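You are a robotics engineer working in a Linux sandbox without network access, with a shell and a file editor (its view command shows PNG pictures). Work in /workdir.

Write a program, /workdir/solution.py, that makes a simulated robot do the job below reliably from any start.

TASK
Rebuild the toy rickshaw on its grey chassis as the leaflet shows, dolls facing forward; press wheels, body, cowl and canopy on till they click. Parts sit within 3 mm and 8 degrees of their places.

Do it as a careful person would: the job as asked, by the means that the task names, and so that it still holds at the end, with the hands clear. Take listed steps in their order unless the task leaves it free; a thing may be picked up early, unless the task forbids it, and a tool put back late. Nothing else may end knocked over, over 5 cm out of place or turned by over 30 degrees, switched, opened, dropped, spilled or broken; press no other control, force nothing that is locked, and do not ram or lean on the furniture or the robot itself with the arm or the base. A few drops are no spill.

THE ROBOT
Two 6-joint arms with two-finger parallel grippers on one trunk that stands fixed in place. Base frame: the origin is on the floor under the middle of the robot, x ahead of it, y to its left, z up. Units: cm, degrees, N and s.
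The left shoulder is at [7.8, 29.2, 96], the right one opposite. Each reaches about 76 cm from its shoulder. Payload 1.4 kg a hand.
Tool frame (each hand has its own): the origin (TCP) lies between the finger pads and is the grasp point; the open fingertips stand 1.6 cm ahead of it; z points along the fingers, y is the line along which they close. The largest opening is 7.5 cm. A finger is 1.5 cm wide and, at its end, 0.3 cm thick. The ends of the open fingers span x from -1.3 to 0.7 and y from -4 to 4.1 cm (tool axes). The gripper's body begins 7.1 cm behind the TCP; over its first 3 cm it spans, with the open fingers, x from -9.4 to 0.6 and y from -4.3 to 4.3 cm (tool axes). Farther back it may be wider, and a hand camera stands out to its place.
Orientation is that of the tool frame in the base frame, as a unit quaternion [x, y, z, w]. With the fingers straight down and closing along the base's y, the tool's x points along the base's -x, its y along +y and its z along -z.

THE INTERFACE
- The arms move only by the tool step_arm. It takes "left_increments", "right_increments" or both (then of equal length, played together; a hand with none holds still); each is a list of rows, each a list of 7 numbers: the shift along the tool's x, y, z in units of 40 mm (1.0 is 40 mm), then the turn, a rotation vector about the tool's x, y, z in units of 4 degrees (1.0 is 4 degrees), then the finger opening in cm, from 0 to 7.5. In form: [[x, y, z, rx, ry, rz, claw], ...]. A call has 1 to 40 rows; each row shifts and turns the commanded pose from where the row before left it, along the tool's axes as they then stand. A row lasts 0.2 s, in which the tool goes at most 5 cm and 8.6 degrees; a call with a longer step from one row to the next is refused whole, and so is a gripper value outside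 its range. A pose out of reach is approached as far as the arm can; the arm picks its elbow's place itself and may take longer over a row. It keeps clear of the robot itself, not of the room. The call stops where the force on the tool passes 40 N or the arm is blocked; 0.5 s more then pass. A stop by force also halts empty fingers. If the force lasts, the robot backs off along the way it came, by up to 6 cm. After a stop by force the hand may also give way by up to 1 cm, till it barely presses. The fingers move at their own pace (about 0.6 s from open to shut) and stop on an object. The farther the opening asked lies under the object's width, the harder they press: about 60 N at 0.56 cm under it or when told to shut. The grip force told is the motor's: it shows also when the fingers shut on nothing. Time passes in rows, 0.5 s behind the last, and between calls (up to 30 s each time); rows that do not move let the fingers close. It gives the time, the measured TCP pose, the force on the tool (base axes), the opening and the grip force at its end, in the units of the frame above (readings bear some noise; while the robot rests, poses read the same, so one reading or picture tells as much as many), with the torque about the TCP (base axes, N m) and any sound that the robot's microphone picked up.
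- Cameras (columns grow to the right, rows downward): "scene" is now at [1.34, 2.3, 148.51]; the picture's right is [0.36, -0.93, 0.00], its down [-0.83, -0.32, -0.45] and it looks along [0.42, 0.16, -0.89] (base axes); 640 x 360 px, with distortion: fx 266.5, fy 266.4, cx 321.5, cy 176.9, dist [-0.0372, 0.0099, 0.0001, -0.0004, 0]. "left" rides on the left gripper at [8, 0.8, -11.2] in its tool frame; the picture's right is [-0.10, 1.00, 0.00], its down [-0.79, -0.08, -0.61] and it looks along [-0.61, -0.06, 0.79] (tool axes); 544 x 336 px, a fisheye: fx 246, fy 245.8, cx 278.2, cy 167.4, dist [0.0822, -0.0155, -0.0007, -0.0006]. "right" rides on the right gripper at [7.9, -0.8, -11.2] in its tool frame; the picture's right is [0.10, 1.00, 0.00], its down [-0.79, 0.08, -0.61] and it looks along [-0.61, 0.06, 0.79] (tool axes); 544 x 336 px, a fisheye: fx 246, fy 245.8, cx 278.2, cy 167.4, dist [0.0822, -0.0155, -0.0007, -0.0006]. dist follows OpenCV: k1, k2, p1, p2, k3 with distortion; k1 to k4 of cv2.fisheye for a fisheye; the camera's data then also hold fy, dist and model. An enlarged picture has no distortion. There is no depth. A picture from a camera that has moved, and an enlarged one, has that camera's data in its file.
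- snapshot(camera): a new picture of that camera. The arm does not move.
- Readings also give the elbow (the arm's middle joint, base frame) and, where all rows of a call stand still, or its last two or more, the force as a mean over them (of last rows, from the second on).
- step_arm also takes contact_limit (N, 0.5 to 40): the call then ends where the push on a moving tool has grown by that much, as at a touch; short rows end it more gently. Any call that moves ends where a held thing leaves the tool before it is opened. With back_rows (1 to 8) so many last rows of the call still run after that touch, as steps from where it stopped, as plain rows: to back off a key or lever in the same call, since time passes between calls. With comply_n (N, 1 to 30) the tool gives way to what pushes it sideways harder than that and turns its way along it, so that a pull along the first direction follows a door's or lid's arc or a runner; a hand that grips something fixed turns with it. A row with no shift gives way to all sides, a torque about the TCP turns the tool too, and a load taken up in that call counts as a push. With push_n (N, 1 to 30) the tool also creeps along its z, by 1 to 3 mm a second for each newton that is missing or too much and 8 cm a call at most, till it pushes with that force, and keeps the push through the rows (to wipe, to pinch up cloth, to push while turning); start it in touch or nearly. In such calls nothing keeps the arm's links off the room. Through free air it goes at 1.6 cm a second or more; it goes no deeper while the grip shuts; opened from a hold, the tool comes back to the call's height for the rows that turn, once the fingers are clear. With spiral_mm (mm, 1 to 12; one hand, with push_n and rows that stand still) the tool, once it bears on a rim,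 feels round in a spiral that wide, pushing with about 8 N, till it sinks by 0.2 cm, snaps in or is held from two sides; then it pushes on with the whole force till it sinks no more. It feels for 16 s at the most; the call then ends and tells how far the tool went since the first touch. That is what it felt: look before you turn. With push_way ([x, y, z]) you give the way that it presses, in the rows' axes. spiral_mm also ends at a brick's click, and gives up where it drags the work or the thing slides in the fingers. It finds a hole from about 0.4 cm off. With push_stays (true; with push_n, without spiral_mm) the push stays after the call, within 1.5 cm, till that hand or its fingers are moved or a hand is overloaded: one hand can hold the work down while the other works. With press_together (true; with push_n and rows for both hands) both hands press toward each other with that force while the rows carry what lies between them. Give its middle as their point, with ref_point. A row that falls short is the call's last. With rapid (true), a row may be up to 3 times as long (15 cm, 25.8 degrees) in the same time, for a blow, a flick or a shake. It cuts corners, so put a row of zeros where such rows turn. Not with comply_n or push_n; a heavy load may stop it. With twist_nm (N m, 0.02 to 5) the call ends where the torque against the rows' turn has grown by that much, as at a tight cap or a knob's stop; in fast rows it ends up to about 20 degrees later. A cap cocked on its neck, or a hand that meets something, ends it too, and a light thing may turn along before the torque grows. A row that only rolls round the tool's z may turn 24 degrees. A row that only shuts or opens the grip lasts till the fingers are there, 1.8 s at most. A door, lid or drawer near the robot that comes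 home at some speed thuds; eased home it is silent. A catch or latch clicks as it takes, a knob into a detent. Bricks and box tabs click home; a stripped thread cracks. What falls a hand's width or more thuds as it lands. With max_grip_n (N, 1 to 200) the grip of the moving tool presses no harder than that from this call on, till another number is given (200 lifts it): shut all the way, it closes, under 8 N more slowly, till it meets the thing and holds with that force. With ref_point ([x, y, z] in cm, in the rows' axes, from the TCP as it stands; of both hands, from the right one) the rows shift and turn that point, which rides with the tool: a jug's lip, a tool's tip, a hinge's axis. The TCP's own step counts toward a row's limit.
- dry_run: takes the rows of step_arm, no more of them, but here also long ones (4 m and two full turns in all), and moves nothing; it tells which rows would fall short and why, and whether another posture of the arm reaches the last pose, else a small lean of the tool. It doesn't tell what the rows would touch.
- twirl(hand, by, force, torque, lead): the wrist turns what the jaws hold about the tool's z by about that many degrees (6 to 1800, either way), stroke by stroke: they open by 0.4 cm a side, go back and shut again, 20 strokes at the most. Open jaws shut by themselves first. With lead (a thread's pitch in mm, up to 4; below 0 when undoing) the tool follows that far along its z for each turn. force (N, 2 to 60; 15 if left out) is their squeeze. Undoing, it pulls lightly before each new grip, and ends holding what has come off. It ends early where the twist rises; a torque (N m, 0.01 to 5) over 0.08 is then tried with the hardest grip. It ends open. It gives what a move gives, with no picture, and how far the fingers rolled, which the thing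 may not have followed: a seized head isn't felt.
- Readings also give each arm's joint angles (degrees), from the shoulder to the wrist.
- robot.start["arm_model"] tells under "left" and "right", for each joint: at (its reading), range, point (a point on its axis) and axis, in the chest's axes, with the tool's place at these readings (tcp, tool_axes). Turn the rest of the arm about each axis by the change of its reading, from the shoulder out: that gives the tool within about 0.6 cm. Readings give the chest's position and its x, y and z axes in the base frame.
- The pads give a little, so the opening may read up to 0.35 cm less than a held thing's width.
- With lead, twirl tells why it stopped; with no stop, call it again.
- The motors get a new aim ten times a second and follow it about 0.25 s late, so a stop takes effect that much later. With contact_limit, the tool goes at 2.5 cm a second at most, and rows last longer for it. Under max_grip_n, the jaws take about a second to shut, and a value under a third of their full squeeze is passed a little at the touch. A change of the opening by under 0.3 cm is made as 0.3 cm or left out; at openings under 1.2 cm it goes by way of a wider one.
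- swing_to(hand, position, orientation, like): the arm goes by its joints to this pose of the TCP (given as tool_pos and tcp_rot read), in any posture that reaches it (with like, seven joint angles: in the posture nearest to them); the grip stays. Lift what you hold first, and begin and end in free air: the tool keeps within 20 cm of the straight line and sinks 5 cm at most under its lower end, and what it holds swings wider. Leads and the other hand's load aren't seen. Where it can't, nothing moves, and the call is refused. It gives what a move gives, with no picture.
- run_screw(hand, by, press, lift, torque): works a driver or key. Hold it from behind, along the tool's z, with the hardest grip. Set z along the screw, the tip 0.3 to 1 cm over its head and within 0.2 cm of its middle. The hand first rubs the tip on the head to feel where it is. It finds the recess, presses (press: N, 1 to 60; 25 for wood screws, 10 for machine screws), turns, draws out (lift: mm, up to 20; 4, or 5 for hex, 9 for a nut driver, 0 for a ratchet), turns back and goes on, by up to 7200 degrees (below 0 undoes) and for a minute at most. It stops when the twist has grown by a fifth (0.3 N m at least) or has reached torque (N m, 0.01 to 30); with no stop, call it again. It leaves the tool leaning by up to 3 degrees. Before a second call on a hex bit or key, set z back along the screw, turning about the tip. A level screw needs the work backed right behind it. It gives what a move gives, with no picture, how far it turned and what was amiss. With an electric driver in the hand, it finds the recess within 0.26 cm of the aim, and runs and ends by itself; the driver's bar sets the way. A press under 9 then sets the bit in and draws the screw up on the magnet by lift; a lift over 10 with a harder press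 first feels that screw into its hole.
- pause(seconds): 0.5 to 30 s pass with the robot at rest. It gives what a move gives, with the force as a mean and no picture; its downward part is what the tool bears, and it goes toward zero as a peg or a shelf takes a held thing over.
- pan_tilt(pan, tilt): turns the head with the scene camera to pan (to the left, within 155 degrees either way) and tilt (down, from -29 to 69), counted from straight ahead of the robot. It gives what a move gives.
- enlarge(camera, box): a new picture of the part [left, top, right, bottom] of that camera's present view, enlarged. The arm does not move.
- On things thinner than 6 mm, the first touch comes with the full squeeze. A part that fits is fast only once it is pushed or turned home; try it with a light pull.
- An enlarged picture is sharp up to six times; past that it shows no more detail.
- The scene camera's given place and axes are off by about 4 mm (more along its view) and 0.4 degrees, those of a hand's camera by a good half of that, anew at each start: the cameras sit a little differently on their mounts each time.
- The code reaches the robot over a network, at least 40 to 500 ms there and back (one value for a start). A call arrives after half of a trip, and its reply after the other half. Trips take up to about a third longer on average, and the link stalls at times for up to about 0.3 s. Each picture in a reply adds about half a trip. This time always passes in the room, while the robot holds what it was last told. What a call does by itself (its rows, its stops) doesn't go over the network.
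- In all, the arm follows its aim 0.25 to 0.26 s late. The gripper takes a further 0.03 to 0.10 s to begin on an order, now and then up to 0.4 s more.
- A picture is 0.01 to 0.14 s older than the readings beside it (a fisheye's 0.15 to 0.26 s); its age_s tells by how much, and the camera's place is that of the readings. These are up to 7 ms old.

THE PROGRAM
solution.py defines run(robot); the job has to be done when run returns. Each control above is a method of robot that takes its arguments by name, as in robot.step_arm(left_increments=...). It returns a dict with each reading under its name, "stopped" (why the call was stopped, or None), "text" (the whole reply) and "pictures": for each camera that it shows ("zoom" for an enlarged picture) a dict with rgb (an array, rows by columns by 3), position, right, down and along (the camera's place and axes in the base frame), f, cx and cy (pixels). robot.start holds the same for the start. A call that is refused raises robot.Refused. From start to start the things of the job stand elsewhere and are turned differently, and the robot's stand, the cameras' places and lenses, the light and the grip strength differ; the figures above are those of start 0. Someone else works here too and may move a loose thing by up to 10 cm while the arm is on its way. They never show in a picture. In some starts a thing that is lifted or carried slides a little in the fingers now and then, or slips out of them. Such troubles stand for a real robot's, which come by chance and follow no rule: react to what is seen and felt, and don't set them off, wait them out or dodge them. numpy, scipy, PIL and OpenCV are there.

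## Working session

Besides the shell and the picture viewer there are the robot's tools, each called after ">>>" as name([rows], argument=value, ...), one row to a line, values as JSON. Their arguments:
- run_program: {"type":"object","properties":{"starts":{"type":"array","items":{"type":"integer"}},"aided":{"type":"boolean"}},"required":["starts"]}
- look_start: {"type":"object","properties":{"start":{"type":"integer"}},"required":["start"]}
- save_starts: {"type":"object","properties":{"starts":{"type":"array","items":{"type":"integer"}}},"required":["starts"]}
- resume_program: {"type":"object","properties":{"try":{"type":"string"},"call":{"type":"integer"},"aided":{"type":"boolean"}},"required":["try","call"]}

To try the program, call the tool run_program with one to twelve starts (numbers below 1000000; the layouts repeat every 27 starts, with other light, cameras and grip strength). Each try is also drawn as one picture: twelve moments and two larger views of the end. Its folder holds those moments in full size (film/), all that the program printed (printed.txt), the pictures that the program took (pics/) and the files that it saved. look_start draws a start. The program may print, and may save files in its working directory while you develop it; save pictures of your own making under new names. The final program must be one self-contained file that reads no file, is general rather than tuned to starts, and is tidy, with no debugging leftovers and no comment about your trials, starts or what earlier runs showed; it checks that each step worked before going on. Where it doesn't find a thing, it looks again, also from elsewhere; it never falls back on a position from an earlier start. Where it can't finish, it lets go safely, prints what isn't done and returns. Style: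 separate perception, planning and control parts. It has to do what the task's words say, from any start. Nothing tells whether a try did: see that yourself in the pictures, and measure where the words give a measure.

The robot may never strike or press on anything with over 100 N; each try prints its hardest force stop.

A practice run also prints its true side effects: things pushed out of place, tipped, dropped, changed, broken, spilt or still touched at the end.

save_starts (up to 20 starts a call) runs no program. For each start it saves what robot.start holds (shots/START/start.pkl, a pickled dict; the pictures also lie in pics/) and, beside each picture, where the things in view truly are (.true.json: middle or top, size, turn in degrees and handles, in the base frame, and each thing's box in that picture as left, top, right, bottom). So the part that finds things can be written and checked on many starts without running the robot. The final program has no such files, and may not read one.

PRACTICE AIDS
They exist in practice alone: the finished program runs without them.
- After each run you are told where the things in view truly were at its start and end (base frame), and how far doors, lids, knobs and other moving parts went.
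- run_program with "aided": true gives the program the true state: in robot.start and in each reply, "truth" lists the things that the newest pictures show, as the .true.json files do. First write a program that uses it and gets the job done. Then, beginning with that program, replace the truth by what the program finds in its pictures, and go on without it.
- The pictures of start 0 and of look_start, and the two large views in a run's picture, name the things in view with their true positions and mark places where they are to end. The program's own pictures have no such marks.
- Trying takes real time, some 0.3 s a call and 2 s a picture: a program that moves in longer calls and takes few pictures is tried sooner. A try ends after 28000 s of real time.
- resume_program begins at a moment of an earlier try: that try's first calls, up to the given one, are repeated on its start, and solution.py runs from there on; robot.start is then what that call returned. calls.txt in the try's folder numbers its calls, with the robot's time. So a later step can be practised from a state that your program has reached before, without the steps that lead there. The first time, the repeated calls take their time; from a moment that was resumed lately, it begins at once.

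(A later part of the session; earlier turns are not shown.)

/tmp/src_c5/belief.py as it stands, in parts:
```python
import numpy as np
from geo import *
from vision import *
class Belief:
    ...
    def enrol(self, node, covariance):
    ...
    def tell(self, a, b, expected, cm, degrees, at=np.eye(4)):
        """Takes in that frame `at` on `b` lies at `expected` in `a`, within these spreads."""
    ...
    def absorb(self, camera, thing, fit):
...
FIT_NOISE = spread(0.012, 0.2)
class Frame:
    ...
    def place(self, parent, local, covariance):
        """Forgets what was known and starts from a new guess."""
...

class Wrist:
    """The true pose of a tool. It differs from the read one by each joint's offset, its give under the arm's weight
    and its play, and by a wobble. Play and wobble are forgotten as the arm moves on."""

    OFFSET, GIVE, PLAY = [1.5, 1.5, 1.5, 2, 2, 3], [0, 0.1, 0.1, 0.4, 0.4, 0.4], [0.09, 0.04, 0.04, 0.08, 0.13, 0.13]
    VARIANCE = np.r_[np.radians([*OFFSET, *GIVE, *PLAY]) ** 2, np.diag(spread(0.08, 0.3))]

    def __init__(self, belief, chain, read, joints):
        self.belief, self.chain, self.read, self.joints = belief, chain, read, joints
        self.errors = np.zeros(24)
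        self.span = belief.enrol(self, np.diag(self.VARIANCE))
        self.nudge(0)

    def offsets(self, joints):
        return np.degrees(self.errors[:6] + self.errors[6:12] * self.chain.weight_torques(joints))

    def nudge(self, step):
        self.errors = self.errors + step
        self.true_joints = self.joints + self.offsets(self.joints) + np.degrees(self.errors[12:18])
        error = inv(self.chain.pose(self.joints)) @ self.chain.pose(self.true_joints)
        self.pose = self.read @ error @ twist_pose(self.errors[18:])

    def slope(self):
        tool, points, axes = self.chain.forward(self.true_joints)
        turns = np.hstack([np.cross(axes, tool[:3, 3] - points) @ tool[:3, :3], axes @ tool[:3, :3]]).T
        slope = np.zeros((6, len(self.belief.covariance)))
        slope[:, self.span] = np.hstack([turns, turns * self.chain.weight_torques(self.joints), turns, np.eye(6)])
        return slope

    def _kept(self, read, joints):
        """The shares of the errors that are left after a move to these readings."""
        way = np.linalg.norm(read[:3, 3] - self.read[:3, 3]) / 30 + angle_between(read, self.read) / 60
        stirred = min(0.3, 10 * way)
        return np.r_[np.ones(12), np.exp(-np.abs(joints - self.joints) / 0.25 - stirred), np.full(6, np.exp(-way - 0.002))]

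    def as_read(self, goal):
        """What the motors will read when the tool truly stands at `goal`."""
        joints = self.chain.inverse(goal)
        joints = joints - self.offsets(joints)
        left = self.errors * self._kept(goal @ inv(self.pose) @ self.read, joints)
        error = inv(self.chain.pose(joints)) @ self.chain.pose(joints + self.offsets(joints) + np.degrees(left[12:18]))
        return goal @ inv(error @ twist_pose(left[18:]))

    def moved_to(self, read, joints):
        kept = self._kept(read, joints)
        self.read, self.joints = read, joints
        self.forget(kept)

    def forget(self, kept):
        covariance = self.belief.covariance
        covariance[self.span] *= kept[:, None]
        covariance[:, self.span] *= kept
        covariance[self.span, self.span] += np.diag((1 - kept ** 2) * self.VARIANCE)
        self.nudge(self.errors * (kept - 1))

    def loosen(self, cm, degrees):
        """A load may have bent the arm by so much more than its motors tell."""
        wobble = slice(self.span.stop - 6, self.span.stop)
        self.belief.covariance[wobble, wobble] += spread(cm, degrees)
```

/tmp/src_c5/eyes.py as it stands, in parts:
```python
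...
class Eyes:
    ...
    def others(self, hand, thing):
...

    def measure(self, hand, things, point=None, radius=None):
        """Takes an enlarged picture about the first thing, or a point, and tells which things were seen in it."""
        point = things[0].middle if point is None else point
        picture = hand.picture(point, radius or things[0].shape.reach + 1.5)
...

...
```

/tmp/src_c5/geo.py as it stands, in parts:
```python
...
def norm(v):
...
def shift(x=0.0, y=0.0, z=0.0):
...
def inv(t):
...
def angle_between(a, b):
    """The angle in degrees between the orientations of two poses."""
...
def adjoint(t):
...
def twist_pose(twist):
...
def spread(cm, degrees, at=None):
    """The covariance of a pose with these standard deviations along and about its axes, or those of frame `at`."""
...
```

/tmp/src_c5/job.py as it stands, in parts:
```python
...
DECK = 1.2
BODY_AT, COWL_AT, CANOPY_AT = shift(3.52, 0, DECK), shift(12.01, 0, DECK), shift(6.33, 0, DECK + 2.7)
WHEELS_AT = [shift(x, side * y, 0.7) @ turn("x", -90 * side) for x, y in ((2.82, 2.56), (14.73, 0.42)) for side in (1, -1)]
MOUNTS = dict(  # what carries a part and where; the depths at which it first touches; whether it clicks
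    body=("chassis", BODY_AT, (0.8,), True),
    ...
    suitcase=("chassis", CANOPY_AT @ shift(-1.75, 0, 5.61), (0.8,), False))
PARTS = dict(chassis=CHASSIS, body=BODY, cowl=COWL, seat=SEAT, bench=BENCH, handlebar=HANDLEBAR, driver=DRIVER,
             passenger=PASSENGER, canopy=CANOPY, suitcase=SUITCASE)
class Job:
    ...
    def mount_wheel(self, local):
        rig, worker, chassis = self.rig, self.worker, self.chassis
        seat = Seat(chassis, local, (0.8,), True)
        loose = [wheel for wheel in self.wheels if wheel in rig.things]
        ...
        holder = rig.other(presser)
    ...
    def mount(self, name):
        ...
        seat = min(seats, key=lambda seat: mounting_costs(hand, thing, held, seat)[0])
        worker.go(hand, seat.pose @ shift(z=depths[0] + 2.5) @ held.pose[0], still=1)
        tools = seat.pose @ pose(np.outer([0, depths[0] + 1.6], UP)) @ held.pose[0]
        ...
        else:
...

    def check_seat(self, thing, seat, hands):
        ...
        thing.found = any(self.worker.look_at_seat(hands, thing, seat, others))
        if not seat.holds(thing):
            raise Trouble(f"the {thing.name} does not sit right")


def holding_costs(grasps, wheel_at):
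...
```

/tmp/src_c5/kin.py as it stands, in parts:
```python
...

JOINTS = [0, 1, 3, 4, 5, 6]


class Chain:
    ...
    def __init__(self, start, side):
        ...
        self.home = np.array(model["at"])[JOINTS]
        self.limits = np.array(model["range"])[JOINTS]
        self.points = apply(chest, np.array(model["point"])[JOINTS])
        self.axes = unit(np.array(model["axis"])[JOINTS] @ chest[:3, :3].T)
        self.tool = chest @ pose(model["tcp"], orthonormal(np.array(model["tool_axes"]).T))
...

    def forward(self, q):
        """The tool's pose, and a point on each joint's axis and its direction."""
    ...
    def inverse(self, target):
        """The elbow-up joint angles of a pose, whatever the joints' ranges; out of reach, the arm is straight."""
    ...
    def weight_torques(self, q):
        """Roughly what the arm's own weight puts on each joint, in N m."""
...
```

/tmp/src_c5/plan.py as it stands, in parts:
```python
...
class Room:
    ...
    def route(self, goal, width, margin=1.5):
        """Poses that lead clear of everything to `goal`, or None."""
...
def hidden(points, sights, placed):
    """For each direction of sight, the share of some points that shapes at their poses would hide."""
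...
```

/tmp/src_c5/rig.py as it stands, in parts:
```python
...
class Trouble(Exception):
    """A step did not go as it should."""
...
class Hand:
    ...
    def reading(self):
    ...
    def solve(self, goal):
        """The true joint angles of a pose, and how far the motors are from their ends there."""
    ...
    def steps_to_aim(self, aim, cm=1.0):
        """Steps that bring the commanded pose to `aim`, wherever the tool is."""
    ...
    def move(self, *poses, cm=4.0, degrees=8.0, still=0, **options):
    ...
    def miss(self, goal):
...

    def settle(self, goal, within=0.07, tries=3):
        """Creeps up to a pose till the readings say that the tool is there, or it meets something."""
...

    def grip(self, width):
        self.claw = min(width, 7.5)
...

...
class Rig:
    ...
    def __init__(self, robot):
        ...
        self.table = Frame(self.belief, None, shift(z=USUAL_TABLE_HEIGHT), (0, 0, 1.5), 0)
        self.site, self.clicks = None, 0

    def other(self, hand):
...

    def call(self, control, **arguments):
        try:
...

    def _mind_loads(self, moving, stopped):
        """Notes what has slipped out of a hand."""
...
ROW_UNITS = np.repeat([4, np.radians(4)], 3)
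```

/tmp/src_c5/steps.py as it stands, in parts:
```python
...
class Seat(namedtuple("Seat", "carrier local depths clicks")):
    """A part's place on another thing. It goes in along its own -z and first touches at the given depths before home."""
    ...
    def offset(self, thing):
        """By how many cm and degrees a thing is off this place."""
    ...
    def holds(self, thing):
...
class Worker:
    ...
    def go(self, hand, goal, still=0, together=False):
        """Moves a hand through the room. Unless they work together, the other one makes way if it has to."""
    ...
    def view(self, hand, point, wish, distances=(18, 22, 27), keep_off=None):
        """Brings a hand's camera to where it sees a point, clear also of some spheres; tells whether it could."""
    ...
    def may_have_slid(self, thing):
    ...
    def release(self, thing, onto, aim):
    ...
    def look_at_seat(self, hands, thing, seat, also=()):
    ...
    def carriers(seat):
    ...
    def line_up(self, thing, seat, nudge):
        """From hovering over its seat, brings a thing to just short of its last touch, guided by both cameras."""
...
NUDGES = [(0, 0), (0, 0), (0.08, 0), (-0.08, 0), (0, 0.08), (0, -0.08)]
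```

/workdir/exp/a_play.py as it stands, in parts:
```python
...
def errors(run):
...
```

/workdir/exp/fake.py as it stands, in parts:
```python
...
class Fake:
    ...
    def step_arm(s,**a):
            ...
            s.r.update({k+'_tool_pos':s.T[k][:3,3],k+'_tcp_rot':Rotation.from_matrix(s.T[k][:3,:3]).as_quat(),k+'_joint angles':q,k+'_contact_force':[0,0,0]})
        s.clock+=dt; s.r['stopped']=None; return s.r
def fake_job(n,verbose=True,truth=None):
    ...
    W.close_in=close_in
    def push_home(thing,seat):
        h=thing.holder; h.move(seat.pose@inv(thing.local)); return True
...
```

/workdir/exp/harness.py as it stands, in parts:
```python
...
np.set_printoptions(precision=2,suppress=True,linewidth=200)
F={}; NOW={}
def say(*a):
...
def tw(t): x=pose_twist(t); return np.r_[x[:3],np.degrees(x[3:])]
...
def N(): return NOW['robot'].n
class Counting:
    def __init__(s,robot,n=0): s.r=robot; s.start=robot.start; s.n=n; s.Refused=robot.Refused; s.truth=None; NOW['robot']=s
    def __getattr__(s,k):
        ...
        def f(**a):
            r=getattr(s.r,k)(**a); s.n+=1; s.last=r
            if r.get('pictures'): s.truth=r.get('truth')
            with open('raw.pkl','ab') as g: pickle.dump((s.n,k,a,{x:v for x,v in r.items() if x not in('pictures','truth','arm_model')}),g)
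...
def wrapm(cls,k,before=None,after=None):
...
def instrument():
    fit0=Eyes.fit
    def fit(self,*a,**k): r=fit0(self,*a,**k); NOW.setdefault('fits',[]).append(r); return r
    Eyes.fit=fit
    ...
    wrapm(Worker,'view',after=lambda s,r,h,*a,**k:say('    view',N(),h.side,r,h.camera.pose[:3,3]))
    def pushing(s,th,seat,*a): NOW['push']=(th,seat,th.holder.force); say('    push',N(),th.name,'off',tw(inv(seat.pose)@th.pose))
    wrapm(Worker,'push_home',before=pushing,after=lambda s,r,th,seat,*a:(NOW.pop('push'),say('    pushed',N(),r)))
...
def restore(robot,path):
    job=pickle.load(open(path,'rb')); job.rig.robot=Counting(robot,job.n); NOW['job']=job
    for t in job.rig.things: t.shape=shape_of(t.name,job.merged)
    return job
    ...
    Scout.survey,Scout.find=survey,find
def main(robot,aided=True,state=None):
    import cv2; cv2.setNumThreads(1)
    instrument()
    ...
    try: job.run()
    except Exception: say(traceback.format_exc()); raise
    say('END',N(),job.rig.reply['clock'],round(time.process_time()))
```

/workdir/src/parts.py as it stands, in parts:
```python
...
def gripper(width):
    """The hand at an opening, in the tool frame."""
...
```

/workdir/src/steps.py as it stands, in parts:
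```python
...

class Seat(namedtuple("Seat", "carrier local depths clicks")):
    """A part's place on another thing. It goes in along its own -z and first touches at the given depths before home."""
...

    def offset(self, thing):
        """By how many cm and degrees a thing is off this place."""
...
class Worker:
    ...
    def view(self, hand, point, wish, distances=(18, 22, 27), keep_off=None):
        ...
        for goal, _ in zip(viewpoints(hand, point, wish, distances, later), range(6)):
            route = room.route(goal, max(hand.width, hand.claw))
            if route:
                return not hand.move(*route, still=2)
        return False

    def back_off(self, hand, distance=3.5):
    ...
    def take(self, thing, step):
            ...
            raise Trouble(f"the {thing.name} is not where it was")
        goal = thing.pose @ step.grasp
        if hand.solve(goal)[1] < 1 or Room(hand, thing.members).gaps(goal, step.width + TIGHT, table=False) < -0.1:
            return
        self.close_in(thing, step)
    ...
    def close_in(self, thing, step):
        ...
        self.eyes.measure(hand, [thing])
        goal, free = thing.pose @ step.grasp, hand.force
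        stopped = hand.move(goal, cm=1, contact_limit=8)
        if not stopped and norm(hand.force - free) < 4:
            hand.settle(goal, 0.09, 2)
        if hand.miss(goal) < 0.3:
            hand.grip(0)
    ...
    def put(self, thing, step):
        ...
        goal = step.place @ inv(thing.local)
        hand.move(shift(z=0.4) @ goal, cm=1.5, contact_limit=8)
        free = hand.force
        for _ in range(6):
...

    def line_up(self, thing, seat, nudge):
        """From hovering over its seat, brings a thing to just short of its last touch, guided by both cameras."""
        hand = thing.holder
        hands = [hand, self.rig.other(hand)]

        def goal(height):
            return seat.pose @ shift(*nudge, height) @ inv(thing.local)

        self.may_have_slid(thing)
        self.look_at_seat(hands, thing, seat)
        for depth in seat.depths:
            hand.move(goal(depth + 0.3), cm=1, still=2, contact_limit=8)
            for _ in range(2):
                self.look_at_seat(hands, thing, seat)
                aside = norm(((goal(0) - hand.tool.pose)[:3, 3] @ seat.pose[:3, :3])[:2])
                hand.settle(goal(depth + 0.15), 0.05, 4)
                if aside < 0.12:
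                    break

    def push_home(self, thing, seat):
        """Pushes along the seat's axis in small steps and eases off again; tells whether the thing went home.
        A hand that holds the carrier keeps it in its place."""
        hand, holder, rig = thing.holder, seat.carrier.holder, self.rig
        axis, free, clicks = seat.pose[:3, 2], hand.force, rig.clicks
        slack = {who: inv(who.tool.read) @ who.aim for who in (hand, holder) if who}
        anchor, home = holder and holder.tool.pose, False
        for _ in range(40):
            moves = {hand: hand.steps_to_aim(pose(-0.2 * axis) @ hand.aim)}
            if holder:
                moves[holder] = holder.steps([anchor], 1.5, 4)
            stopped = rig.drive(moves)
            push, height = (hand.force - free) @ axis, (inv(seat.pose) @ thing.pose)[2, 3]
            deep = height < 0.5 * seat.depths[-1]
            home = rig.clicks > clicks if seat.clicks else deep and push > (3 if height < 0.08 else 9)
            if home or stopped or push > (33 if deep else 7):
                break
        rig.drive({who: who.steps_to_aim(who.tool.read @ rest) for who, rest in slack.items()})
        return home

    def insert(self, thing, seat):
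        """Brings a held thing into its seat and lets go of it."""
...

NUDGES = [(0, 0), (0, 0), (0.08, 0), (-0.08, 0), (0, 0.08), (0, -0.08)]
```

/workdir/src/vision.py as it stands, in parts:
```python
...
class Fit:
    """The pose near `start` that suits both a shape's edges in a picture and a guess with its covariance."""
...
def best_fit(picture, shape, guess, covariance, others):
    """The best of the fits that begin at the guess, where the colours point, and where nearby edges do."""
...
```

```bash
cd /workdir; cp -r src /tmp/src_c6; python - <<'EOF'
import re
def sub(f,a,b):
    s=open(f).read(); assert s.count(a)==1,(f,a,s.count(a)); open(f,'w').write(s.replace(a,b))
def between(f,a,b,new):
    s=open(f).read(); i=s.index(a); j=s.index(b,i) if b else len(s); open(f,'w').write(s[:i]+new+s[j:])

# kin
sub('src/kin.py','JOINTS = [0, 1, 3, 4, 5, 6]\n','JOINTS = [0, 1, 3, 4, 5, 6]\nMOST_BEND = 133  # an elbow that is bent farther brings the hand against the arm\n')
sub('src/kin.py','''        self.limits = np.array(model["range"])[JOINTS]
''','''        self.limits = np.array(model["range"])[JOINTS]
        self.limits[2, 1] = min(self.limits[2, 1], MOST_BEND)
''')

# belief
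between('src/belief.py','class Wrist:',None,'''class Wrist:
    """The true pose of a tool. It differs from the read one by each joint's offset, its give under the arm's weight
    and its play, by the first joint's backlash, and by a wobble. Play and wobble are forgotten as the arm moves on."""

    OFFSET, GIVE, PLAY = [1.5, 1.5, 1.5, 2, 2, 3], [0, 0.1, 0.1, 0.4, 0.4, 0.4], [0.05, 0.03, 0.03, 0.06, 0.1, 0.1]
    VARIANCE = np.r_[np.radians([*OFFSET, *GIVE, *PLAY]) ** 2, np.diag(spread(0.2, 0.5))]
    BACKLASH = 0.12

    def __init__(self, belief, chain, read, joints):
        self.belief, self.chain, self.read, self.joints = belief, chain, read, joints
        self.errors, self.lag = np.zeros(24), 0.0
        self.span = belief.enrol(self, np.diag(self.VARIANCE))
        self.nudge(0)

    def _true_joints(self, joints, errors, lag):
        give = errors[6:12] * self.chain.weight_torques(joints)
        return joints + np.degrees(errors[:6] + give + errors[12:18]) + lag * np.eye(6)[0]

    def _error(self, joints, errors, lag):
        return inv(self.chain.pose(joints)) @ self.chain.pose(self._true_joints(joints, errors, lag)) @ twist_pose(errors[18:])

    def nudge(self, step):
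        self.errors = self.errors + step
        self.true_joints = self._true_joints(self.joints, self.errors, self.lag)
        self.pose = self.read @ self._error(self.joints, self.errors, self.lag)

    def slope(self):
        tool, points, axes = self.chain.forward(self.true_joints)
        turns = np.hstack([np.cross(axes, tool[:3, 3] - points) @ tool[:3, :3], axes @ tool[:3, :3]]).T
        slope = np.zeros((6, len(self.belief.covariance)))
        slope[:, self.span] = np.hstack([turns, turns * self.chain.weight_torques(self.joints), turns, np.eye(6)])
        return slope

    def _kept(self, read, joints):
        """The shares of the errors that are left after a move to these readings."""
        way = np.linalg.norm(read[:3, 3] - self.read[:3, 3]) / 30 + angle_between(read, self.read) / 60
        play = np.exp(-np.abs(joints - self.joints) / 0.25 - min(0.3, 10 * way))
        return np.r_[np.ones(12), play, np.full(6, np.exp(-(way / 0.7) ** 2 - 0.03 * way - 0.0003))]

    def as_read(self, goal):
        """What the motors will read when the tool truly stands at `goal`."""
        now, then = self.chain.inverse(np.array([self.pose, goal]))
        lag = np.clip(self.lag - 4 * (then - now)[0], -self.BACKLASH, self.BACKLASH)
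        left = self.errors * self._kept(goal @ inv(self.pose) @ self.read, self.joints + then - now)
        return goal @ inv(self._error(2 * then - self._true_joints(then, left, lag), left, lag))

    def moved_to(self, read, joints, passed=()):
        """Takes in new readings, and the poses that the motors have passed on the way to them."""
        swings = self.chain.inverse(np.array([self.read, *passed, read]))[:, 0]
        behind = swings - swings[-1]
        last = np.r_[behind[0], behind[np.abs(behind) > 3 * self.BACKLASH]][-1]
        kept, covariance = self._kept(read, joints), self.belief.covariance
        self.read, self.joints, self.lag = read, joints, np.clip(self.lag + last, -self.BACKLASH, self.BACKLASH)
        covariance[self.span] *= kept[:, None]
        covariance[:, self.span] *= kept
        covariance[self.span, self.span] += np.diag((1 - kept ** 2) * self.VARIANCE)
        self.nudge(self.errors * (kept - 1))

    def loosen(self, covariance):
        """A load may have bent the arm by so much more than its motors tell."""
        wobble = slice(self.span.stop - 6, self.span.stop)
        self.belief.covariance[wobble, wobble] += covariance
''')

# rig
between('src/rig.py','    def settle(self','    def grip(self','''    def creep(self, goal, within, tries=4):
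        """Moves up to a pose till the readings say that the tool is there; tells whether nothing was in the way."""
        free = self.force
        for _ in range(tries):
            if self.miss(goal) < within:
                break
            slack = inv(self.tool.read) @ self.aim
            stopped = self.move(goal, cm=1, degrees=4, still=1, contact_limit=8)
            if stopped or abs(self.force - free)[2] > 3.2 or norm(self.force - free) > 7:
                self.rig.drive({self: self.steps_to_aim(self.tool.read @ slack)})
                return False
        return self.miss(goal) < 0.3

''')
between('src/rig.py','    def call(self, control','    def _mind_loads','''    def call(self, control, ways=(), **arguments):
        """Uses a control and takes in its readings; `ways` are the hands with the poses that they are to pass."""
        try:
            reply = getattr(self.robot, control)(**arguments)
        except self.robot.Refused as refusal:
            raise Trouble(f"{control} was refused: {refusal}")
        self.reply = {**self.reply, **reply, "stopped": reply.get("stopped") or "out of reach" in reply["text"]}
        self.clicks += any(sound in str(reply.get("heard")) for sound in ("snap", "click"))
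        for hand in self.hands:
            hand.tool.moved_to(*hand.reading(), () if self.reply["stopped"] else dict(ways).get(hand, ()))
            hand.tool.shape = gripper(round(hand.width, 2))
        return self.reply

    def drive(self, moves, still=0, **options):
        """Plays the steps of one hand or of both together, then some still rows. Tells why it stopped, if it did."""
        count, stopped = max(map(len, moves.values())) + still, None
        moves = {hand: np.vstack([*steps, np.zeros((count - len(steps), 6))]) for hand, steps in moves.items()}
        for start in range(0, count, 40):
            rows, shifts = {}, {}
            for hand, steps in moves.items():
                steps = steps[start:start + 40]
                rows[hand.side + "_increments"] = [[*row, float(hand.claw)] for row in (steps / ROW_UNITS).tolist()]
                shifts[hand] = np.array(list(itertools.accumulate(map(twist_pose, steps), np.matmul)))
            ways = [(hand, hand.tool.read @ shifts[hand]) for hand in moves]
            stopped = self.call("step_arm", ways, **rows, **options)["stopped"]
            for hand in moves:
                hand.aim = hand.tool.read if stopped else hand.aim @ shifts[hand][-1]
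            self._mind_loads(moves, stopped)
            if stopped:
                break
        return stopped

''')
sub('src/rig.py','import numpy as np\n','import itertools\nimport numpy as np\n')

# eyes
between('src/eyes.py','    def fit(self','    def measure(','''    def fit(self, picture, hand, thing, extra=0, start=None):
        doubt = self.rig.belief.doubt(hand.camera, thing) + FIT_NOISE + extra
        problem = picture, thing.shape, inv(hand.camera.pose) @ thing.pose, doubt, self.others(hand, thing)
        return best_fit(*problem) if start is None else Fit(*problem, start, 0.06)

    def take_in(self, picture, hand, thing):
        """Fits a thing where it is believed to be; one that is free to shift, also a little beside that.
        Tells whether it was seen there; None if it should be hidden."""
        fit = first = self.fit(picture, hand, thing)
        if fit.extent < 1.5:
            return None
        free = isinstance(thing, Thing) and not isinstance(thing.parent, Thing)
        leeway, least = (0.25, 4), 0.55
        for wider in ((0.25, 4), (0.9, 12)) if free else ():
            if fit.agreement < 0.85:
                second = self.fit(picture, hand, thing, self.shifts(hand, thing, *wider)[2])
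                if second.extent > 0.7 * first.extent and second.agreement > fit.agreement + 0.1 + 0.7 / second.extent:
                    fit, leeway, least = second, wider, 0.68
        if fit.agreement < least or fit.extent < 1.5:
            return False
        if free and (fit is not first or fit.surprise > 3.5):
            fit = self.allow_for(fit, hand, thing, leeway)
        self.rig.belief.absorb(hand.camera, thing, fit)
        return True

    @staticmethod
    def shifts(hand, thing, cm, degrees):
        """The covariances of a slide of the thing and of a sway of the hand, and what both do to the view."""
        slide, sway = thing.play(cm, degrees), spread(cm / 3, degrees / 6) * (thing.holder is not hand)
        lever = adjoint(inv(thing.pose) @ hand.tool.pose)
        return slide, sway, slide + lever @ sway @ lever.T

    def allow_for(self, fit, hand, thing, leeway):
        """Loosens the belief just enough to explain a fit, and fits anew from there."""
        slide, sway, both = self.shifts(hand, thing, *leeway)
        doubt = self.rig.belief.doubt(hand.camera, thing) + FIT_NOISE
        share = next((s for s in 0.5 ** np.arange(7, 0, -1) if fit.twist @ np.linalg.solve(doubt + s * both, fit.twist) < 8), 1)
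        thing.loosen(share * slide)
        hand.tool.loosen(share * sway)
        return self.fit(fit.picture, hand, thing, start=fit.pose)

''')

# steps
f='src/steps.py'
between(f,'class Seat(','    def offset(','''class Seat(namedtuple("Seat", "carrier local depths clicks lead")):
    """A part's place on another thing. It goes in along its own -z and may touch at the given depths before home.
    Down to the last of them it is led so far ahead along the carrier's x, to pass clear of what stands behind it."""

    @property
    def pose(self):
        return self.carrier.pose @ self.local

    def above(self, height, aside=(0, 0), led=True):
        return self.carrier.pose @ shift(self.lead * led) @ self.local @ shift(*aside, height)

''')
sub(f,'''            route = room.route(goal, max(hand.width, hand.claw))
            if route:
                return not hand.move(*route, still=2)
        return False
''','''            route = room.route(goal, max(hand.width, hand.claw))
            if route and not hand.move(*route, still=2):
                return True
        return False
''')
sub(f,'''        goal, free = thing.pose @ step.grasp, hand.force
        stopped = hand.move(goal, cm=1, contact_limit=8)
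        if not stopped and norm(hand.force - free) < 4:
            hand.settle(goal, 0.09, 2)
''','''        goal = thing.pose @ step.grasp
        hand.creep(goal, 0.09, 3)
''')
sub(f,'''        hand.move(shift(z=0.4) @ goal, cm=1.5, contact_limit=8)
''','''        if not hand.creep(shift(z=0.4) @ goal, 0.2, 2) and hand.miss(goal) > 0.65:
            hand.move(shift(z=4) @ hand.tool.pose, cm=1.5)
            self.rig.disturbed = True
            raise Trouble(f"something lies where the {thing.name} was to be put")
''')
between(f,'    def line_up(','NUDGES =','''    def line_up(self, thing, seat, nudge):
        """From hovering over its seat, brings a thing to just short of its last touch, guided by both cameras.
        Tells whether it came there freely."""
        hand = thing.holder

        def look():
            if not any(self.look_at_seat([hand, self.rig.other(hand)], thing, seat)):
                hand.move(seat.above(seat.depths[0] + 2.5) @ inv(thing.local), cm=1.5, still=2)
                thing.found = False
                raise Trouble(f"the {thing.name} is not seen in the hand")

        self.may_have_slid(thing)
        look()
        for depth in seat.depths:
            if not hand.creep(seat.above(depth + 0.35, nudge) @ inv(thing.local), 0.2, 2):
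                return False
            for _ in range(3):
                look()
                goal = seat.above(depth + 0.15, nudge, depth > seat.depths[-1]) @ inv(thing.local)
                aside = norm(((goal - hand.tool.pose)[:3, 3] @ seat.pose[:3, :3])[:2])
                if not hand.creep(goal, 0.055):
                    return False
                if aside < 0.15:
                    break
        return True

    def push_home(self, thing, seat, nudge):
        """Pushes along the seat's axis in small steps and eases off again; tells whether the thing went home.
        A hand that holds the carrier keeps it in its place."""
        hand, holder, rig = thing.holder, seat.carrier.holder, self.rig
        axes, free, clicks = seat.pose[:3, :3], hand.force, rig.clicks
        slack = {who: inv(who.tool.read) @ who.aim for who in (hand, holder) if who}
        anchor, home, push = holder and holder.tool.pose, False, 0
        for _ in range(40):
            *aside, height = (inv(seat.pose) @ thing.pose)[:3, 3]
            steering = 0.7 * (push < 2 and height > seat.depths[-1] - 0.2)
            moves = {hand: hand.steps_to_aim(pose(axes @ (*steering * np.subtract(nudge, aside), -0.2)) @ hand.aim)}
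            if holder:
                moves[holder] = holder.steps([anchor], 1.5, 4)
            stopped = rig.drive(moves)
            push, height = (hand.force - free) @ axes[:, 2], (inv(seat.pose) @ thing.pose)[2, 3]
            deep = height < 0.5 * seat.depths[-1]
            home = rig.clicks > clicks if seat.clicks else deep and push > (3 if height < 0.08 else 9)
            if home or stopped or push > (33 if deep else 7):
                break
        rig.drive({who: who.steps_to_aim(who.tool.read @ rest) for who, rest in slack.items()})
        return home

    def insert(self, thing, seat):
        """Brings a held thing into its seat and lets go of it."""
        hand, clicks, base = thing.holder, self.rig.clicks, self.carriers(seat)[0]
        self.go(hand, seat.above(seat.depths[0] + 1.6) @ inv(thing.local), still=2, together=True)
        for nudge in NUDGES:
            if self.line_up(thing, seat, nudge) and self.push_home(thing, seat, nudge) or seat.clicks and self.rig.clicks > clicks:
                break
            rising = [depth + 0.3 for depth in seat.depths[::-1] if depth > (inv(seat.pose) @ thing.pose)[2, 3] - 0.3]
            hand.move(*(seat.above(height, led=False) @ inv(thing.local) for height in rising),
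                      seat.above(seat.depths[0] + 0.9) @ inv(thing.local), cm=1, still=2)
            base.loosen(spread((0.08, 0.08, 0.02), (0.3, 0.3, 1), inv(base.pose) @ pose(seat.pose[:3, 3])))
        else:
            thing.failures.append((hand, inv(thing.local)))
            raise Trouble(f"the {thing.name} does not go home")
        self.release(thing, seat.carrier, hand.aim)
        base.loosen(spread(0.08, (0.3, 0.3, 1), inv(base.pose) @ seat.pose))


''')

# job
f='src/job.py'
between(f,'MOUNTS = dict(','PARTS = dict(','''MOUNTS = dict(  # for each part in the leaflet's order, what makes up its Seat
    body=("chassis", BODY_AT, (1.2, 0.8), True, 0),
    cowl=("chassis", COWL_AT, (0.8,), True, 0),
    seat=("chassis", shift(8.89, 0, DECK), (0.73,), False, 0),
    bench=("chassis", BODY_AT @ shift(-1.24, 0, 0.9), (2.3, 0.6), False, 0.2),
    handlebar=("chassis", COWL_AT @ shift(-0.9, 0, 2.68), (0.9,), False, 0),
    driver=("seat", shift(z=1.99), (0.8,), False, 0.25),
    passenger=("bench", shift(z=1.3), (0.8,), False, 0.3),
    canopy=("chassis", CANOPY_AT, (2.3, 0.5), True, 0),
    suitcase=("chassis", CANOPY_AT @ shift(-1.75, 0, 5.61), (0.8,), False, 0))
''')
sub(f,'Seat(chassis, local, (0.8,), True)','Seat(chassis, local, (0.8,), True, 0.4 * (abs(local[1, 3]) < 1))')
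sub(f,'''        worker.go(hand, seat.pose @ shift(z=depths[0] + 2.5) @ held.pose[0], still=1)''','''        worker.go(hand, seat.above(depths[0] + 2.5) @ held.pose[0], still=1)''')
sub(f,'''        if not seat.holds(thing):
            raise Trouble(f"the {thing.name} does not sit right")
''','''        if not seat.holds(thing):
            raise Trouble(f"the {thing.name} does not sit right")
        self.rig.belief.tell(seat.carrier, thing, seat.local, (0.04, 0.04, 0.02), (0.7, 0.7, 60))
''')
sub('src/rig.py','self.site, self.clicks = None, 0','self.site, self.clicks, self.disturbed = None, 0, False')
EOF
grep -n "settle\|forget\|\.offsets(" src/*.py exp/harness.py exp/fake.py | grep -v "_settle\|outline.offsets\|self.offsets(t)"
```

```text
exp/harness.py:70:    def settled(s,th,seat):
exp/harness.py:73:    wrapm(Job,'merge',before=settled)
exp/harness.py:77:        finally: settled(s,th,seat)
```

```bash
cd /workdir; python - <<'EOF'
def sub(f,a,b):
    s=open(f).read(); assert s.count(a)==1,(f,a,s.count(a)); open(f,'w').write(s.replace(a,b))
f='src/steps.py'
sub(f,'''                thing.found = False
                raise Trouble(f"the {thing.name} is not seen in the hand")''','''                thing.loosen(thing.play(0.6, 15))
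                raise Trouble(f"the {thing.name} is not seen in the hand")''')
sub(f,'''            rising = [depth + 0.3 for depth in seat.depths[::-1] if depth > (inv(seat.pose) @ thing.pose)[2, 3] - 0.3]
            hand.move(*(seat.above(height, led=False) @ inv(thing.local) for height in rising),
                      seat.above(seat.depths[0] + 0.9) @ inv(thing.local), cm=1, still=2)
''','''            entered = (inv(seat.pose) @ thing.pose)[2, 3] < seat.depths[-1] + 0.1
            way = [seat.above(seat.depths[-1] + 0.3, led=False), seat.above(seat.depths[0] + 0.9)]
            hand.move(*(way[0 if entered else 1:] @ inv(thing.local)), cm=1, still=2)
''')
sub('exp/fake.py',"s.r['stopped']=None; return s.r","s.r['stopped']=None; s.r['text']=''; return s.r")
sub('exp/fake.py',"def push_home(thing,seat):","def push_home(thing,seat,nudge):")
sub('exp/harness.py',"    for t in job.rig.things: t.shape","    for h in job.rig.hands: h.tool.__dict__.setdefault('lag',0.)\n    for t in job.rig.things: t.shape")
sub('exp/harness.py',"    def pushing(","    wrapm(Hand,'creep',after=lambda h,r,goal,*a,**k:r or say('    BLOCKED',N(),h.side,tw(inv(goal)@h.tool.pose),h.force))\n    def pushing(")
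sub('exp/lg.sh','MISSED|','MISSED|BLOCKED|SHORT|')
EOF
cat > solution.py <<'EOF'
import sys
sys.path.insert(0,'/workdir/exp')
import harness
def run(robot): harness.main(robot)
EOF
OMP_NUM_THREADS=1 python exp/fake.py q 0 7; for s in 0 7 11 13; do grep CHECKPOINT runs/017_start$s/log.txt | awk '{printf "%s:%s ",$2,$4}' | sed 's/mount_the_//g; s/mount_//g'; echo; done
```

```text
look_around:0 wheel_1:2 wheel_2:61 wheel_2:73 wheel_3:110 wheel_4:173 wheel_4:286 wheel_4:392 stand_the_chassis_on_its_wheels:433 body:447 body:567 body:837 body:838 body:839 body:840 body:841 
look_around:0 wheel_1:2 wheel_1:8 wheel_1:10 wheel_2:89 wheel_3:127 wheel_4:222 stand_the_chassis_on_its_wheels:271 body:281 body:398 cowl:431 seat:486 bench:528 handlebar:580 handlebar:589 handlebar:591 handlebar:595 handlebar:599 handlebar:603 handlebar:607 
look_around:0 wheel_1:2 wheel_2:48 wheel_3:85 wheel_4:151 wheel_4:460 wheel_4:788 wheel_4:1101 wheel_4:1423 wheel_4:1733 wheel_4:2050 
look_around:0 wheel_1:2 wheel_2:58 wheel_3:100 wheel_4:165 wheel_4:277 stand_the_chassis_on_its_wheels:313 body:324 body:326 cowl:367 cowl:368 seat:410 bench:450 bench:452 bench:462 handlebar:532 driver:573 handlebar:632 passenger:675 passenger:677 passenger:698 passenger:702 passenger:706 passenger:710 passenger:714 Traceback (most recent call last):
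  File "/workdir/exp/fake.py", line 93, in <module>
    t0=time.time(); robot,job=fake_job(n,sys.argv[1]=='v'); job.choose_site(); err=''
                                                            ~~~~~~~~~~~~~~~^^
  File "/workdir/src/job.py", line 95, in choose_site
    for name, (carrier, local, _, _) in MOUNTS.items():
              ^^^^^^^^^^^^^^^^^^^^^^
ValueError: too many values to unpack (expected 4)
```

```bash
cd /workdir; sed -i 's/for name, (carrier, local, _, _) in MOUNTS.items():/for name, (carrier, local, *_) in MOUNTS.items():/' src/job.py
python - <<'EOF'
def sub(f,a,b):
    s=open(f).read(); assert s.count(a)==1,(f,a,s.count(a)); open(f,'w').write(s.replace(a,b))
sub('exp/harness.py',"            r=getattr(s.r,k)(**a); s.n+=1; s.last=r\n","            if s.n>=NOW['cap']: raise Enough()\n            r=getattr(s.r,k)(**a); s.n+=1; s.last=r\n")
sub('exp/harness.py',"class Counting:","class Enough(BaseException): pass\nclass Counting:")
sub('exp/harness.py',"def main(robot,aided=True,state=None):\n","def main(robot,aided=True,state=None,cap=900):\n    NOW['cap']=cap\n")
sub('exp/harness.py',"    except Exception: say","    except Enough: say('PRINT',N(),'ENOUGH')\n    except Exception: say")
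sub('exp/harness.py',"F={}; NOW={}","F={}; NOW={'cap':1e9}")
EOF
OMP_NUM_THREADS=1 python exp/fake.py q 0 7
```

```text
The rickshaw is built.
0 [36. 14.] -180 mem 222 cpu 27 sim 429 calls 259 pics 152 tR:chassis tL:wheel tL:wheel pR:chassis tR:chassis tL:wheel tL:wheel pR:chassis tR:chassis pR:chassis tL:body tR:cowl tR:seat tL:bench tR:handlebar tR:driver pR:driver tR:driver tL:passenger tR:canopy tR:suitcase 
The rickshaw is built.
7 [38.  8.] -60 mem 243 cpu 24 sim 404 calls 243 pics 147 tR:chassis tL:wheel tL:wheel pR:chassis tR:chassis tL:wheel tL:wheel pR:chassis tL:body tR:cowl tR:seat tL:bench tR:handlebar tR:driver pR:driver tR:driver tL:passenger tR:canopy tR:suitcase 
```

>>> run_program(starts=[0,7,11,13], aided=true)

```text
start 0: the program ran to its end; ended at 184 s after 132 calls; force stops 0; side effects: none; picture: runs/021_start0/film.png
truly, at the start (base frame, cm): rickshaw chassis middle [34.5, 14.9, 75.0], turned -17.0 degrees; rear bench middle [48.3, 48.0, 76.4], turned -82.0 degrees; passenger doll middle [49.4, 40.1, 76.4], turned -82.0 degrees; driver seat middle [39.2, 0.0, 76.0], turned -91.0 degrees; driver doll middle [34.3, -22.9, 76.4], turned 77.0 degrees; handlebar middle [52.2, -5.7, 74.9], turned -90.0 degrees; toy suitcase middle [43.2, -23.0, 75.2], turned 90.0 degrees; rickshaw wheel middle [36.7, 57.9, 74.9], turned -82.0 degrees; rickshaw wheel middle [37.7, 51.0, 74.9], turned -82.0 degrees; rickshaw wheel middle [38.7, 44.0, 74.9], turned -82.0 degrees; rickshaw wheel middle [39.8, 37.1, 74.9], turned -82.0 degrees; rear body middle [46.8, 57.5, 76.0], turned -82.0 degrees; front cowl middle [49.4, -1.5, 75.7], turned -91.0 degrees; rickshaw canopy middle [49.1, -17.0, 77.6], turned -91.0 degrees;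 white parts tray middle [44.2, -11.2, 74.8], turned -91.0 degrees; cream parts tray middle [44.0, 48.4, 74.7], turned -82.0 degrees
truly, at the end (base frame, cm): rickshaw chassis middle [28.3, 7.9, 75.5], turned 81.0 degrees; rear bench middle [48.3, 48.0, 76.4], turned -82.0 degrees; passenger doll middle [49.4, 40.1, 76.4], turned -82.0 degrees; driver seat middle [39.2, 0.0, 76.0], turned -91.0 degrees; driver doll middle [34.3, -22.9, 76.4], turned 77.0 degrees; handlebar middle [52.2, -5.7, 74.9], turned -90.0 degrees; toy suitcase middle [43.2, -23.0, 75.2], turned 90.0 degrees; rickshaw wheel middle [36.7, 57.9, 74.9], turned -82.0 degrees; rickshaw wheel middle [37.7, 51.0, 74.9], turned -82.0 degrees; rickshaw wheel middle [38.2, 13.5, 74.5], turned 150.0 degrees; rickshaw wheel middle [24.5, 3.7, 75.8], turned -80.0 degrees; rear body middle [46.8, 57.5, 76.0], turned -82.0 degrees; front cowl middle [49.4, -1.5, 75.7], turned -91.0 degrees; rickshaw canopy middle [49.1, -17.0, 77.6], turned -91.0 degrees; cream parts tray middle [44.0, 48.4, 74.7], turned -82.0 degrees; white parts tray middle [44.2, -11.2, 74.8], turned -91.0 degrees

start 7: the program ran to its end; ended at 182 s after 125 calls; force stops 0; side effects: none; picture: runs/021_start7/film.png
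truly, at the start (base frame, cm): rickshaw chassis middle [39.2, 6.1, 75.0], turned 8.0 degrees; rear bench middle [55.3, 34.5, 76.4], turned -94.0 degrees; passenger doll middle [54.8, 26.5, 76.4], turned -94.0 degrees; driver seat middle [44.4, -10.3, 76.0], turned -93.0 degrees; driver doll middle [39.1, -23.0, 76.4], turned -106.0 degrees; handlebar middle [43.7, -35.7, 75.7], turned -55.0 degrees; toy suitcase middle [41.9, -28.2, 75.2], turned 96.0 degrees; rickshaw wheel middle [46.0, 46.6, 74.9], turned -94.0 degrees; rickshaw wheel middle [45.6, 39.7, 74.9], turned -94.0 degrees; rickshaw wheel middle [45.1, 32.7, 74.9], turned -94.0 degrees; rickshaw wheel middle [44.7, 25.7, 74.9], turned -94.0 degrees; rear body middle [55.9, 44.1, 76.0], turned -94.0 degrees; front cowl middle [54.5, -12.2, 75.7], turned -93.0 degrees; rickshaw canopy middle [52.9, -23.8, 77.6], turned 58.0 degrees; white parts tray middle [48.9, -21.7, 74.8], turned -93.0 degrees; cream parts tray middle [51.2, 35.8, 74.7], turned -94.0 degrees
truly, at the end (base frame, cm): rickshaw chassis middle [52.2, 6.2, 75.5], turned 40.0 degrees; rear bench middle [55.3, 34.5, 76.4], turned -94.0 degrees; passenger doll middle [54.8, 26.5, 76.4], turned -94.0 degrees; driver seat middle [44.4, -10.3, 76.0], turned -93.0 degrees; driver doll middle [39.1, -23.0, 76.4], turned -106.0 degrees; handlebar middle [43.7, -35.7, 75.7], turned -55.0 degrees; toy suitcase middle [41.9, -28.2, 75.2], turned 96.0 degrees; rickshaw wheel middle [46.0, 46.6, 74.9], turned -94.0 degrees; rickshaw wheel middle [45.6, 39.7, 74.9], turned -94.0 degrees; rickshaw wheel middle [38.3, 7.3, 74.5], turned 130.0 degrees; rickshaw wheel middle [46.6, 5.5, 75.8], turned -119.0 degrees; rear body middle [55.9, 44.1,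 76.0], turned -94.0 degrees; front cowl middle [54.5, -12.2, 75.7], turned -93.0 degrees; rickshaw canopy middle [52.9, -23.8, 77.6], turned 58.0 degrees; cream parts tray middle [51.2, 35.8, 74.7], turned -94.0 degrees; white parts tray middle [48.9, -21.7, 74.8], turned -93.0 degrees

start 11: the program ran to its end; ended at 139 s after 94 calls; force stops 0; side effects: none; picture: runs/021_start11/film.png
truly, at the start (base frame, cm): rickshaw chassis middle [48.7, 5.6, 75.0], turned -26.0 degrees; rear bench middle [50.5, 34.2, 76.4], turned -81.0 degrees; passenger doll middle [51.7, 26.3, 76.4], turned -81.0 degrees; driver seat middle [37.2, -8.7, 76.0], turned -93.0 degrees; driver doll middle [33.5, -24.5, 76.4], turned -76.0 degrees; handlebar middle [57.1, -30.1, 75.3], turned 20.0 degrees; toy suitcase middle [37.1, -31.6, 75.2], turned -151.0 degrees; rickshaw wheel middle [38.8, 44.1, 74.9], turned -81.0 degrees; rickshaw wheel middle [39.9, 37.2, 74.9], turned -81.0 degrees; rickshaw wheel middle [41.0, 30.2, 74.9], turned -81.0 degrees; rickshaw wheel middle [42.1, 23.3, 74.9], turned -81.0 degrees; rear body middle [49.0, 43.8, 76.0], turned -81.0 degrees; front cowl middle [47.4, -10.5, 75.7], turned -93.0 degrees; rickshaw canopy middle [46.5, -26.1, 77.6], turned -93.0 degrees; white parts tray middle [41.8, -20.1, 74.8], turned -93.0 degrees; cream parts tray middle [46.2, 34.6, 74.7], turned -81.0 degrees
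truly, at the end (base frame, cm): rickshaw chassis middle [48.9, 4.7, 75.5], turned -21.0 degrees; rear bench middle [50.5, 34.2, 76.4], turned -81.0 degrees; passenger doll middle [51.7, 26.3, 76.4], turned -81.0 degrees; driver seat middle [37.2, -8.7, 76.0], turned -93.0 degrees; driver doll middle [33.5, -24.5, 76.4], turned -76.0 degrees; handlebar middle [57.1, -30.1, 75.3], turned 20.0 degrees; toy suitcase middle [37.1, -31.6, 75.2], turned -151.0 degrees; rickshaw wheel middle [38.8, 44.1, 74.9], turned -81.0 degrees; rickshaw wheel middle [39.9, 37.2, 74.9], turned -81.0 degrees; rickshaw wheel middle [34.5, 7.2, 74.5], turned 150.0 degrees; rickshaw wheel middle [45.6, 9.3, 75.8], turned 180.0 degrees; rear body middle [49.0, 43.8, 76.0], turned -81.0 degrees; front cowl middle [47.4, -10.5, 75.7], turned -93.0 degrees; rickshaw canopy middle [46.5, -26.1, 77.6], turned -93.0 degrees; cream parts tray middle [46.2, 34.6, 74.7], turned -81.0 degrees; white parts tray middle [41.8, -20.1, 74.8], turned -93.0 degrees

start 13: the program ran to its end; ended at 195 s after 151 calls; force stops 0; side effects: none; picture: runs/021_start13/film.png
truly, at the start (base frame, cm): rickshaw chassis middle [42.0, 6.2, 75.0], turned -96.0 degrees; rear bench middle [53.5, 32.8, 76.4], turned -87.0 degrees; passenger doll middle [53.9, 24.8, 76.4], turned -87.0 degrees; driver seat middle [41.9, -10.2, 76.0], turned -89.0 degrees; driver doll middle [59.8, -21.1, 76.0], turned 38.0 degrees; handlebar middle [44.9, -16.3, 75.7], turned 158.0 degrees; toy suitcase middle [42.1, -31.4, 75.2], turned -89.0 degrees; rickshaw wheel middle [43.0, 43.8, 74.9], turned -87.0 degrees; rickshaw wheel middle [43.3, 36.8, 74.9], turned -87.0 degrees; rickshaw wheel middle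 [43.6, 29.8, 74.9], turned -87.0 degrees; rickshaw wheel middle [43.9, 22.8, 74.9], turned -87.0 degrees; rear body middle [53.1, 42.4, 76.0], turned -87.0 degrees; front cowl middle [52.2, -11.4, 75.7], turned -89.0 degrees; rickshaw canopy middle [53.2, -30.0, 77.5], turned 4.0 degrees; white parts tray middle [47.2, -21.3, 74.8], turned -89.0 degrees; cream parts tray middle [49.3, 33.6, 74.7], turned -87.0 degrees
truly, at the end (base frame, cm): rickshaw chassis middle [31.0, 6.9, 75.6], turned -101.0 degrees; rear bench middle [53.5, 32.8, 76.4], turned -87.0 degrees; passenger doll middle [53.9, 24.8, 76.4], turned -87.0 degrees; driver seat middle [41.9, -10.2, 76.0], turned -89.0 degrees; driver doll middle [59.8, -21.1, 76.0], turned 38.0 degrees; handlebar middle [44.9, -16.3, 75.7], turned 158.0 degrees; toy suitcase middle [42.1, -31.4, 75.2], turned -89.0 degrees; rickshaw wheel middle [43.0, 43.8, 74.9], turned -87.0 degrees; rickshaw wheel middle [38.4, 4.9, 74.5], turned 129.0 degrees; rickshaw wheel middle [28.9, 12.2, 75.7], turned -99.0 degrees; rickshaw wheel middle [34.9, 11.0, 75.7], turned 80.0 degrees; rear body middle [53.1, 42.4, 76.0], turned -87.0 degrees; front cowl middle [52.2, -11.4, 75.7], turned -89.0 degrees; rickshaw canopy middle [53.2, -30.0, 77.5], turned 4.0 degrees; cream parts tray middle [49.3, 33.6, 74.7], turned -87.0 degrees; white parts tray middle [47.2, -21.3, 74.8], turned -89.0 degrees
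```

```bash
cd /workdir; for s in 0 7 11 13; do bash exp/lg.sh 021_$s; done
```

```text
== 021_0

CP look_around call 0
CP mount_wheel_1 call 2 | BLOCKED 10 right [-0.1 0.19 -0.2 -0.35 0.26 -0.17] [-0.9 -0.8 0.2] |!! 11  the chassis was not gripped as planned
CP mount_wheel_1 call 11 | BLOCKED 20 left [-0.08 -0.04 0.03 0.53 0.24 -0.15] [-1.5 0.2 1.2] | put 23 chassis left w 5.0 | SOUND 86 snap
CP mount_wheel_2 call 90 | SHORT 101 out of reach, approached as far as the arm can: row 31 (row |!! 101  the right hand was stopped on its way
CP mount_wheel_2 call 101 | SHORT 102 out of reach, approached as far as the arm can: row 1 (row  |!! 102  the right hand was stopped on its way
CP mount_wheel_2 call 102 | SHORT 103 out of reach, approached as far as the arm can: row 1 (row  |!! 103  the right hand was stopped on its way
CP mount_wheel_2 call 103 | SHORT 104 out of reach, approached as far as the arm can: row 1 (row  |!! 104  the right hand was stopped on its way
CP mount_wheel_2 call 104 | SHORT 105 out of reach, approached as far as the arm can: row 1 (row  |!! 105  the right hand was stopped on its way
CP mount_wheel_2 call 105 | SHORT 106 out of reach, approached as far as the arm can: row 1 (row  |!! 106  the right hand was stopped on its way
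CP mount_wheel_2 call 106 | SHORT 107 out of reach, approached as far as the arm can: row 1 (row  |!! 107  the right hand was stopped on its way | put 107 wheel left w 3.4 | put 120 chassis right w 5.0 |!! 132 Not done: mount wheel 2, mount wheel 3, mount wheel 4, stand th |END 132 183.7 18

== 021_7

CP look_around call 0
CP mount_wheel_1 call 2 | BLOCKED 8 right [ 0.08 0.07 -0.22 -0.8 -1.28 -0.19] [-1.4 -1.4 0.8] | STOP 22 stopped in row 8 (right hand): the held thing left the tool;  |!! 22  the chassis slipped out of the right hand
CP mount_wheel_1 call 22 | CHEAT find {'name': 'rickshaw chassis', 'centre': [40.0, 9.0, 75.0],  | see 26 r chassis MISSED |!! 26  the chassis is not where it was
CP mount_wheel_1 call 26 | CHEAT find {'name': 'rickshaw chassis', 'centre': [36.1, 14.7, 75.0], | STOP 33 stopped in row 2 (right hand): the force on the tool changed  | BLOCKED 34 right [-1.9 1.84 -3.64 -3.87 -2.59 1.39] [ 0.3 -1.1 1.1] | SHORT 35 out of reach, approached as far as the arm can: row 3 (row 3 |!! 35  the chassis was not gripped as planned
CP mount_wheel_1 call 35 | STOP 36 stopped in row 4 (right hand): the arm was blocked (hand on t |!! 36  the right hand was stopped on its way
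CP mount_wheel_1 call 36 | SOUND 78 snap
CP mount_wheel_2 call 82 | SHORT 93 out of reach, approached as far as the arm can: row 31 (row  |!! 93  the right hand was stopped on its way
CP mount_wheel_2 call 93 | SHORT 94 out of reach, approached as far as the arm can: row 1 (row 1 |!! 94  the right hand was stopped on its way
CP mount_wheel_2 call 94 | SHORT 95 out of reach, approached as far as the arm can: row 1 (row 1 |!! 95  the right hand was stopped on its way
CP mount_wheel_2 call 95 | SHORT 96 out of reach, approached as far as the arm can: row 1 (row 1 |!! 96  the right hand was stopped on its way
CP mount_wheel_2 call 96 | SHORT 97 out of reach, approached as far as the arm can: row 1 (row 1 |!! 97  the right hand was stopped on its way
CP mount_wheel_2 call 97 | SHORT 98 out of reach, approached as far as the arm can: row 1 (row 1 |!! 98  the right hand was stopped on its way
CP mount_wheel_2 call 98 | SHORT 99 out of reach, approached as far as the arm can: row 1 (row 1 |!! 99  the right hand was stopped on its way | put 99 wheel left w 3.38 | put 113 chassis right w 4.98 |!! 125 Not done: mount wheel 2, mount wheel 3, mount wheel 4, stand th |END 125 182.3 17

== 021_11

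CP look_around call 0
CP mount_wheel_1 call 2 | SOUND 50 snap
CP mount_wheel_2 call 54 | SHORT 65 out of reach, approached as far as the arm can: row 26 (row  |!! 65  the right hand was stopped on its way
CP mount_wheel_2 call 65 | SHORT 66 out of reach, approached as far as the arm can: row 1 (row 1 |!! 66  the right hand was stopped on its way
CP mount_wheel_2 call 66 | SHORT 67 out of reach, approached as far as the arm can: row 1 (row 1 |!! 67  the right hand was stopped on its way
CP mount_wheel_2 call 67 | SHORT 68 out of reach, approached as far as the arm can: row 1 (row 1 |!! 68  the right hand was stopped on its way
CP mount_wheel_2 call 68 | SHORT 69 out of reach, approached as far as the arm can: row 1 (row 1 |!! 69  the right hand was stopped on its way
CP mount_wheel_2 call 69 | SHORT 70 out of reach, approached as far as the arm can: row 1 (row 1 |!! 70  the right hand was stopped on its way
CP mount_wheel_2 call 70 | SHORT 71 out of reach, approached as far as the arm can: row 1 (row 1 |!! 71  the right hand was stopped on its way | put 71 wheel left w 3.36 | put 82 chassis right w 5.01 |!! 94 Not done: mount wheel 2, mount wheel 3, mount wheel 4, stand the |END 94 138.8 12

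== 021_13

CP look_around call 0
CP mount_wheel_1 call 2 | SOUND 49 snap
CP mount_wheel_2 call 53 | SOUND 88 snap
CP mount_wheel_3 call 92 | put 92 chassis right w 4.99 | SHORT 123 out of reach, approached as far as the arm can: row 23 (row |!! 123  the right hand was stopped on its way
CP mount_wheel_3 call 123 | SHORT 124 out of reach, approached as far as the arm can: row 1 (row  |!! 124  the right hand was stopped on its way
CP mount_wheel_3 call 124 | SHORT 125 out of reach, approached as far as the arm can: row 1 (row  |!! 125  the right hand was stopped on its way
CP mount_wheel_3 call 125 | SHORT 126 out of reach, approached as far as the arm can: row 1 (row  |!! 126  the right hand was stopped on its way
CP mount_wheel_3 call 126 | SHORT 127 out of reach, approached as far as the arm can: row 1 (row  |!! 127  the right hand was stopped on its way
CP mount_wheel_3 call 127 | SHORT 128 out of reach, approached as far as the arm can: row 1 (row  |!! 128  the right hand was stopped on its way
CP mount_wheel_3 call 128 | SHORT 129 out of reach, approached as far as the arm can: row 1 (row  |!! 129  the right hand was stopped on its way | put 129 wheel left w 3.4 | put 139 chassis right w 5.02 |!! 151 Not done: mount wheel 3, mount wheel 4, stand the chassis on it |END 151 195.2 17
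```

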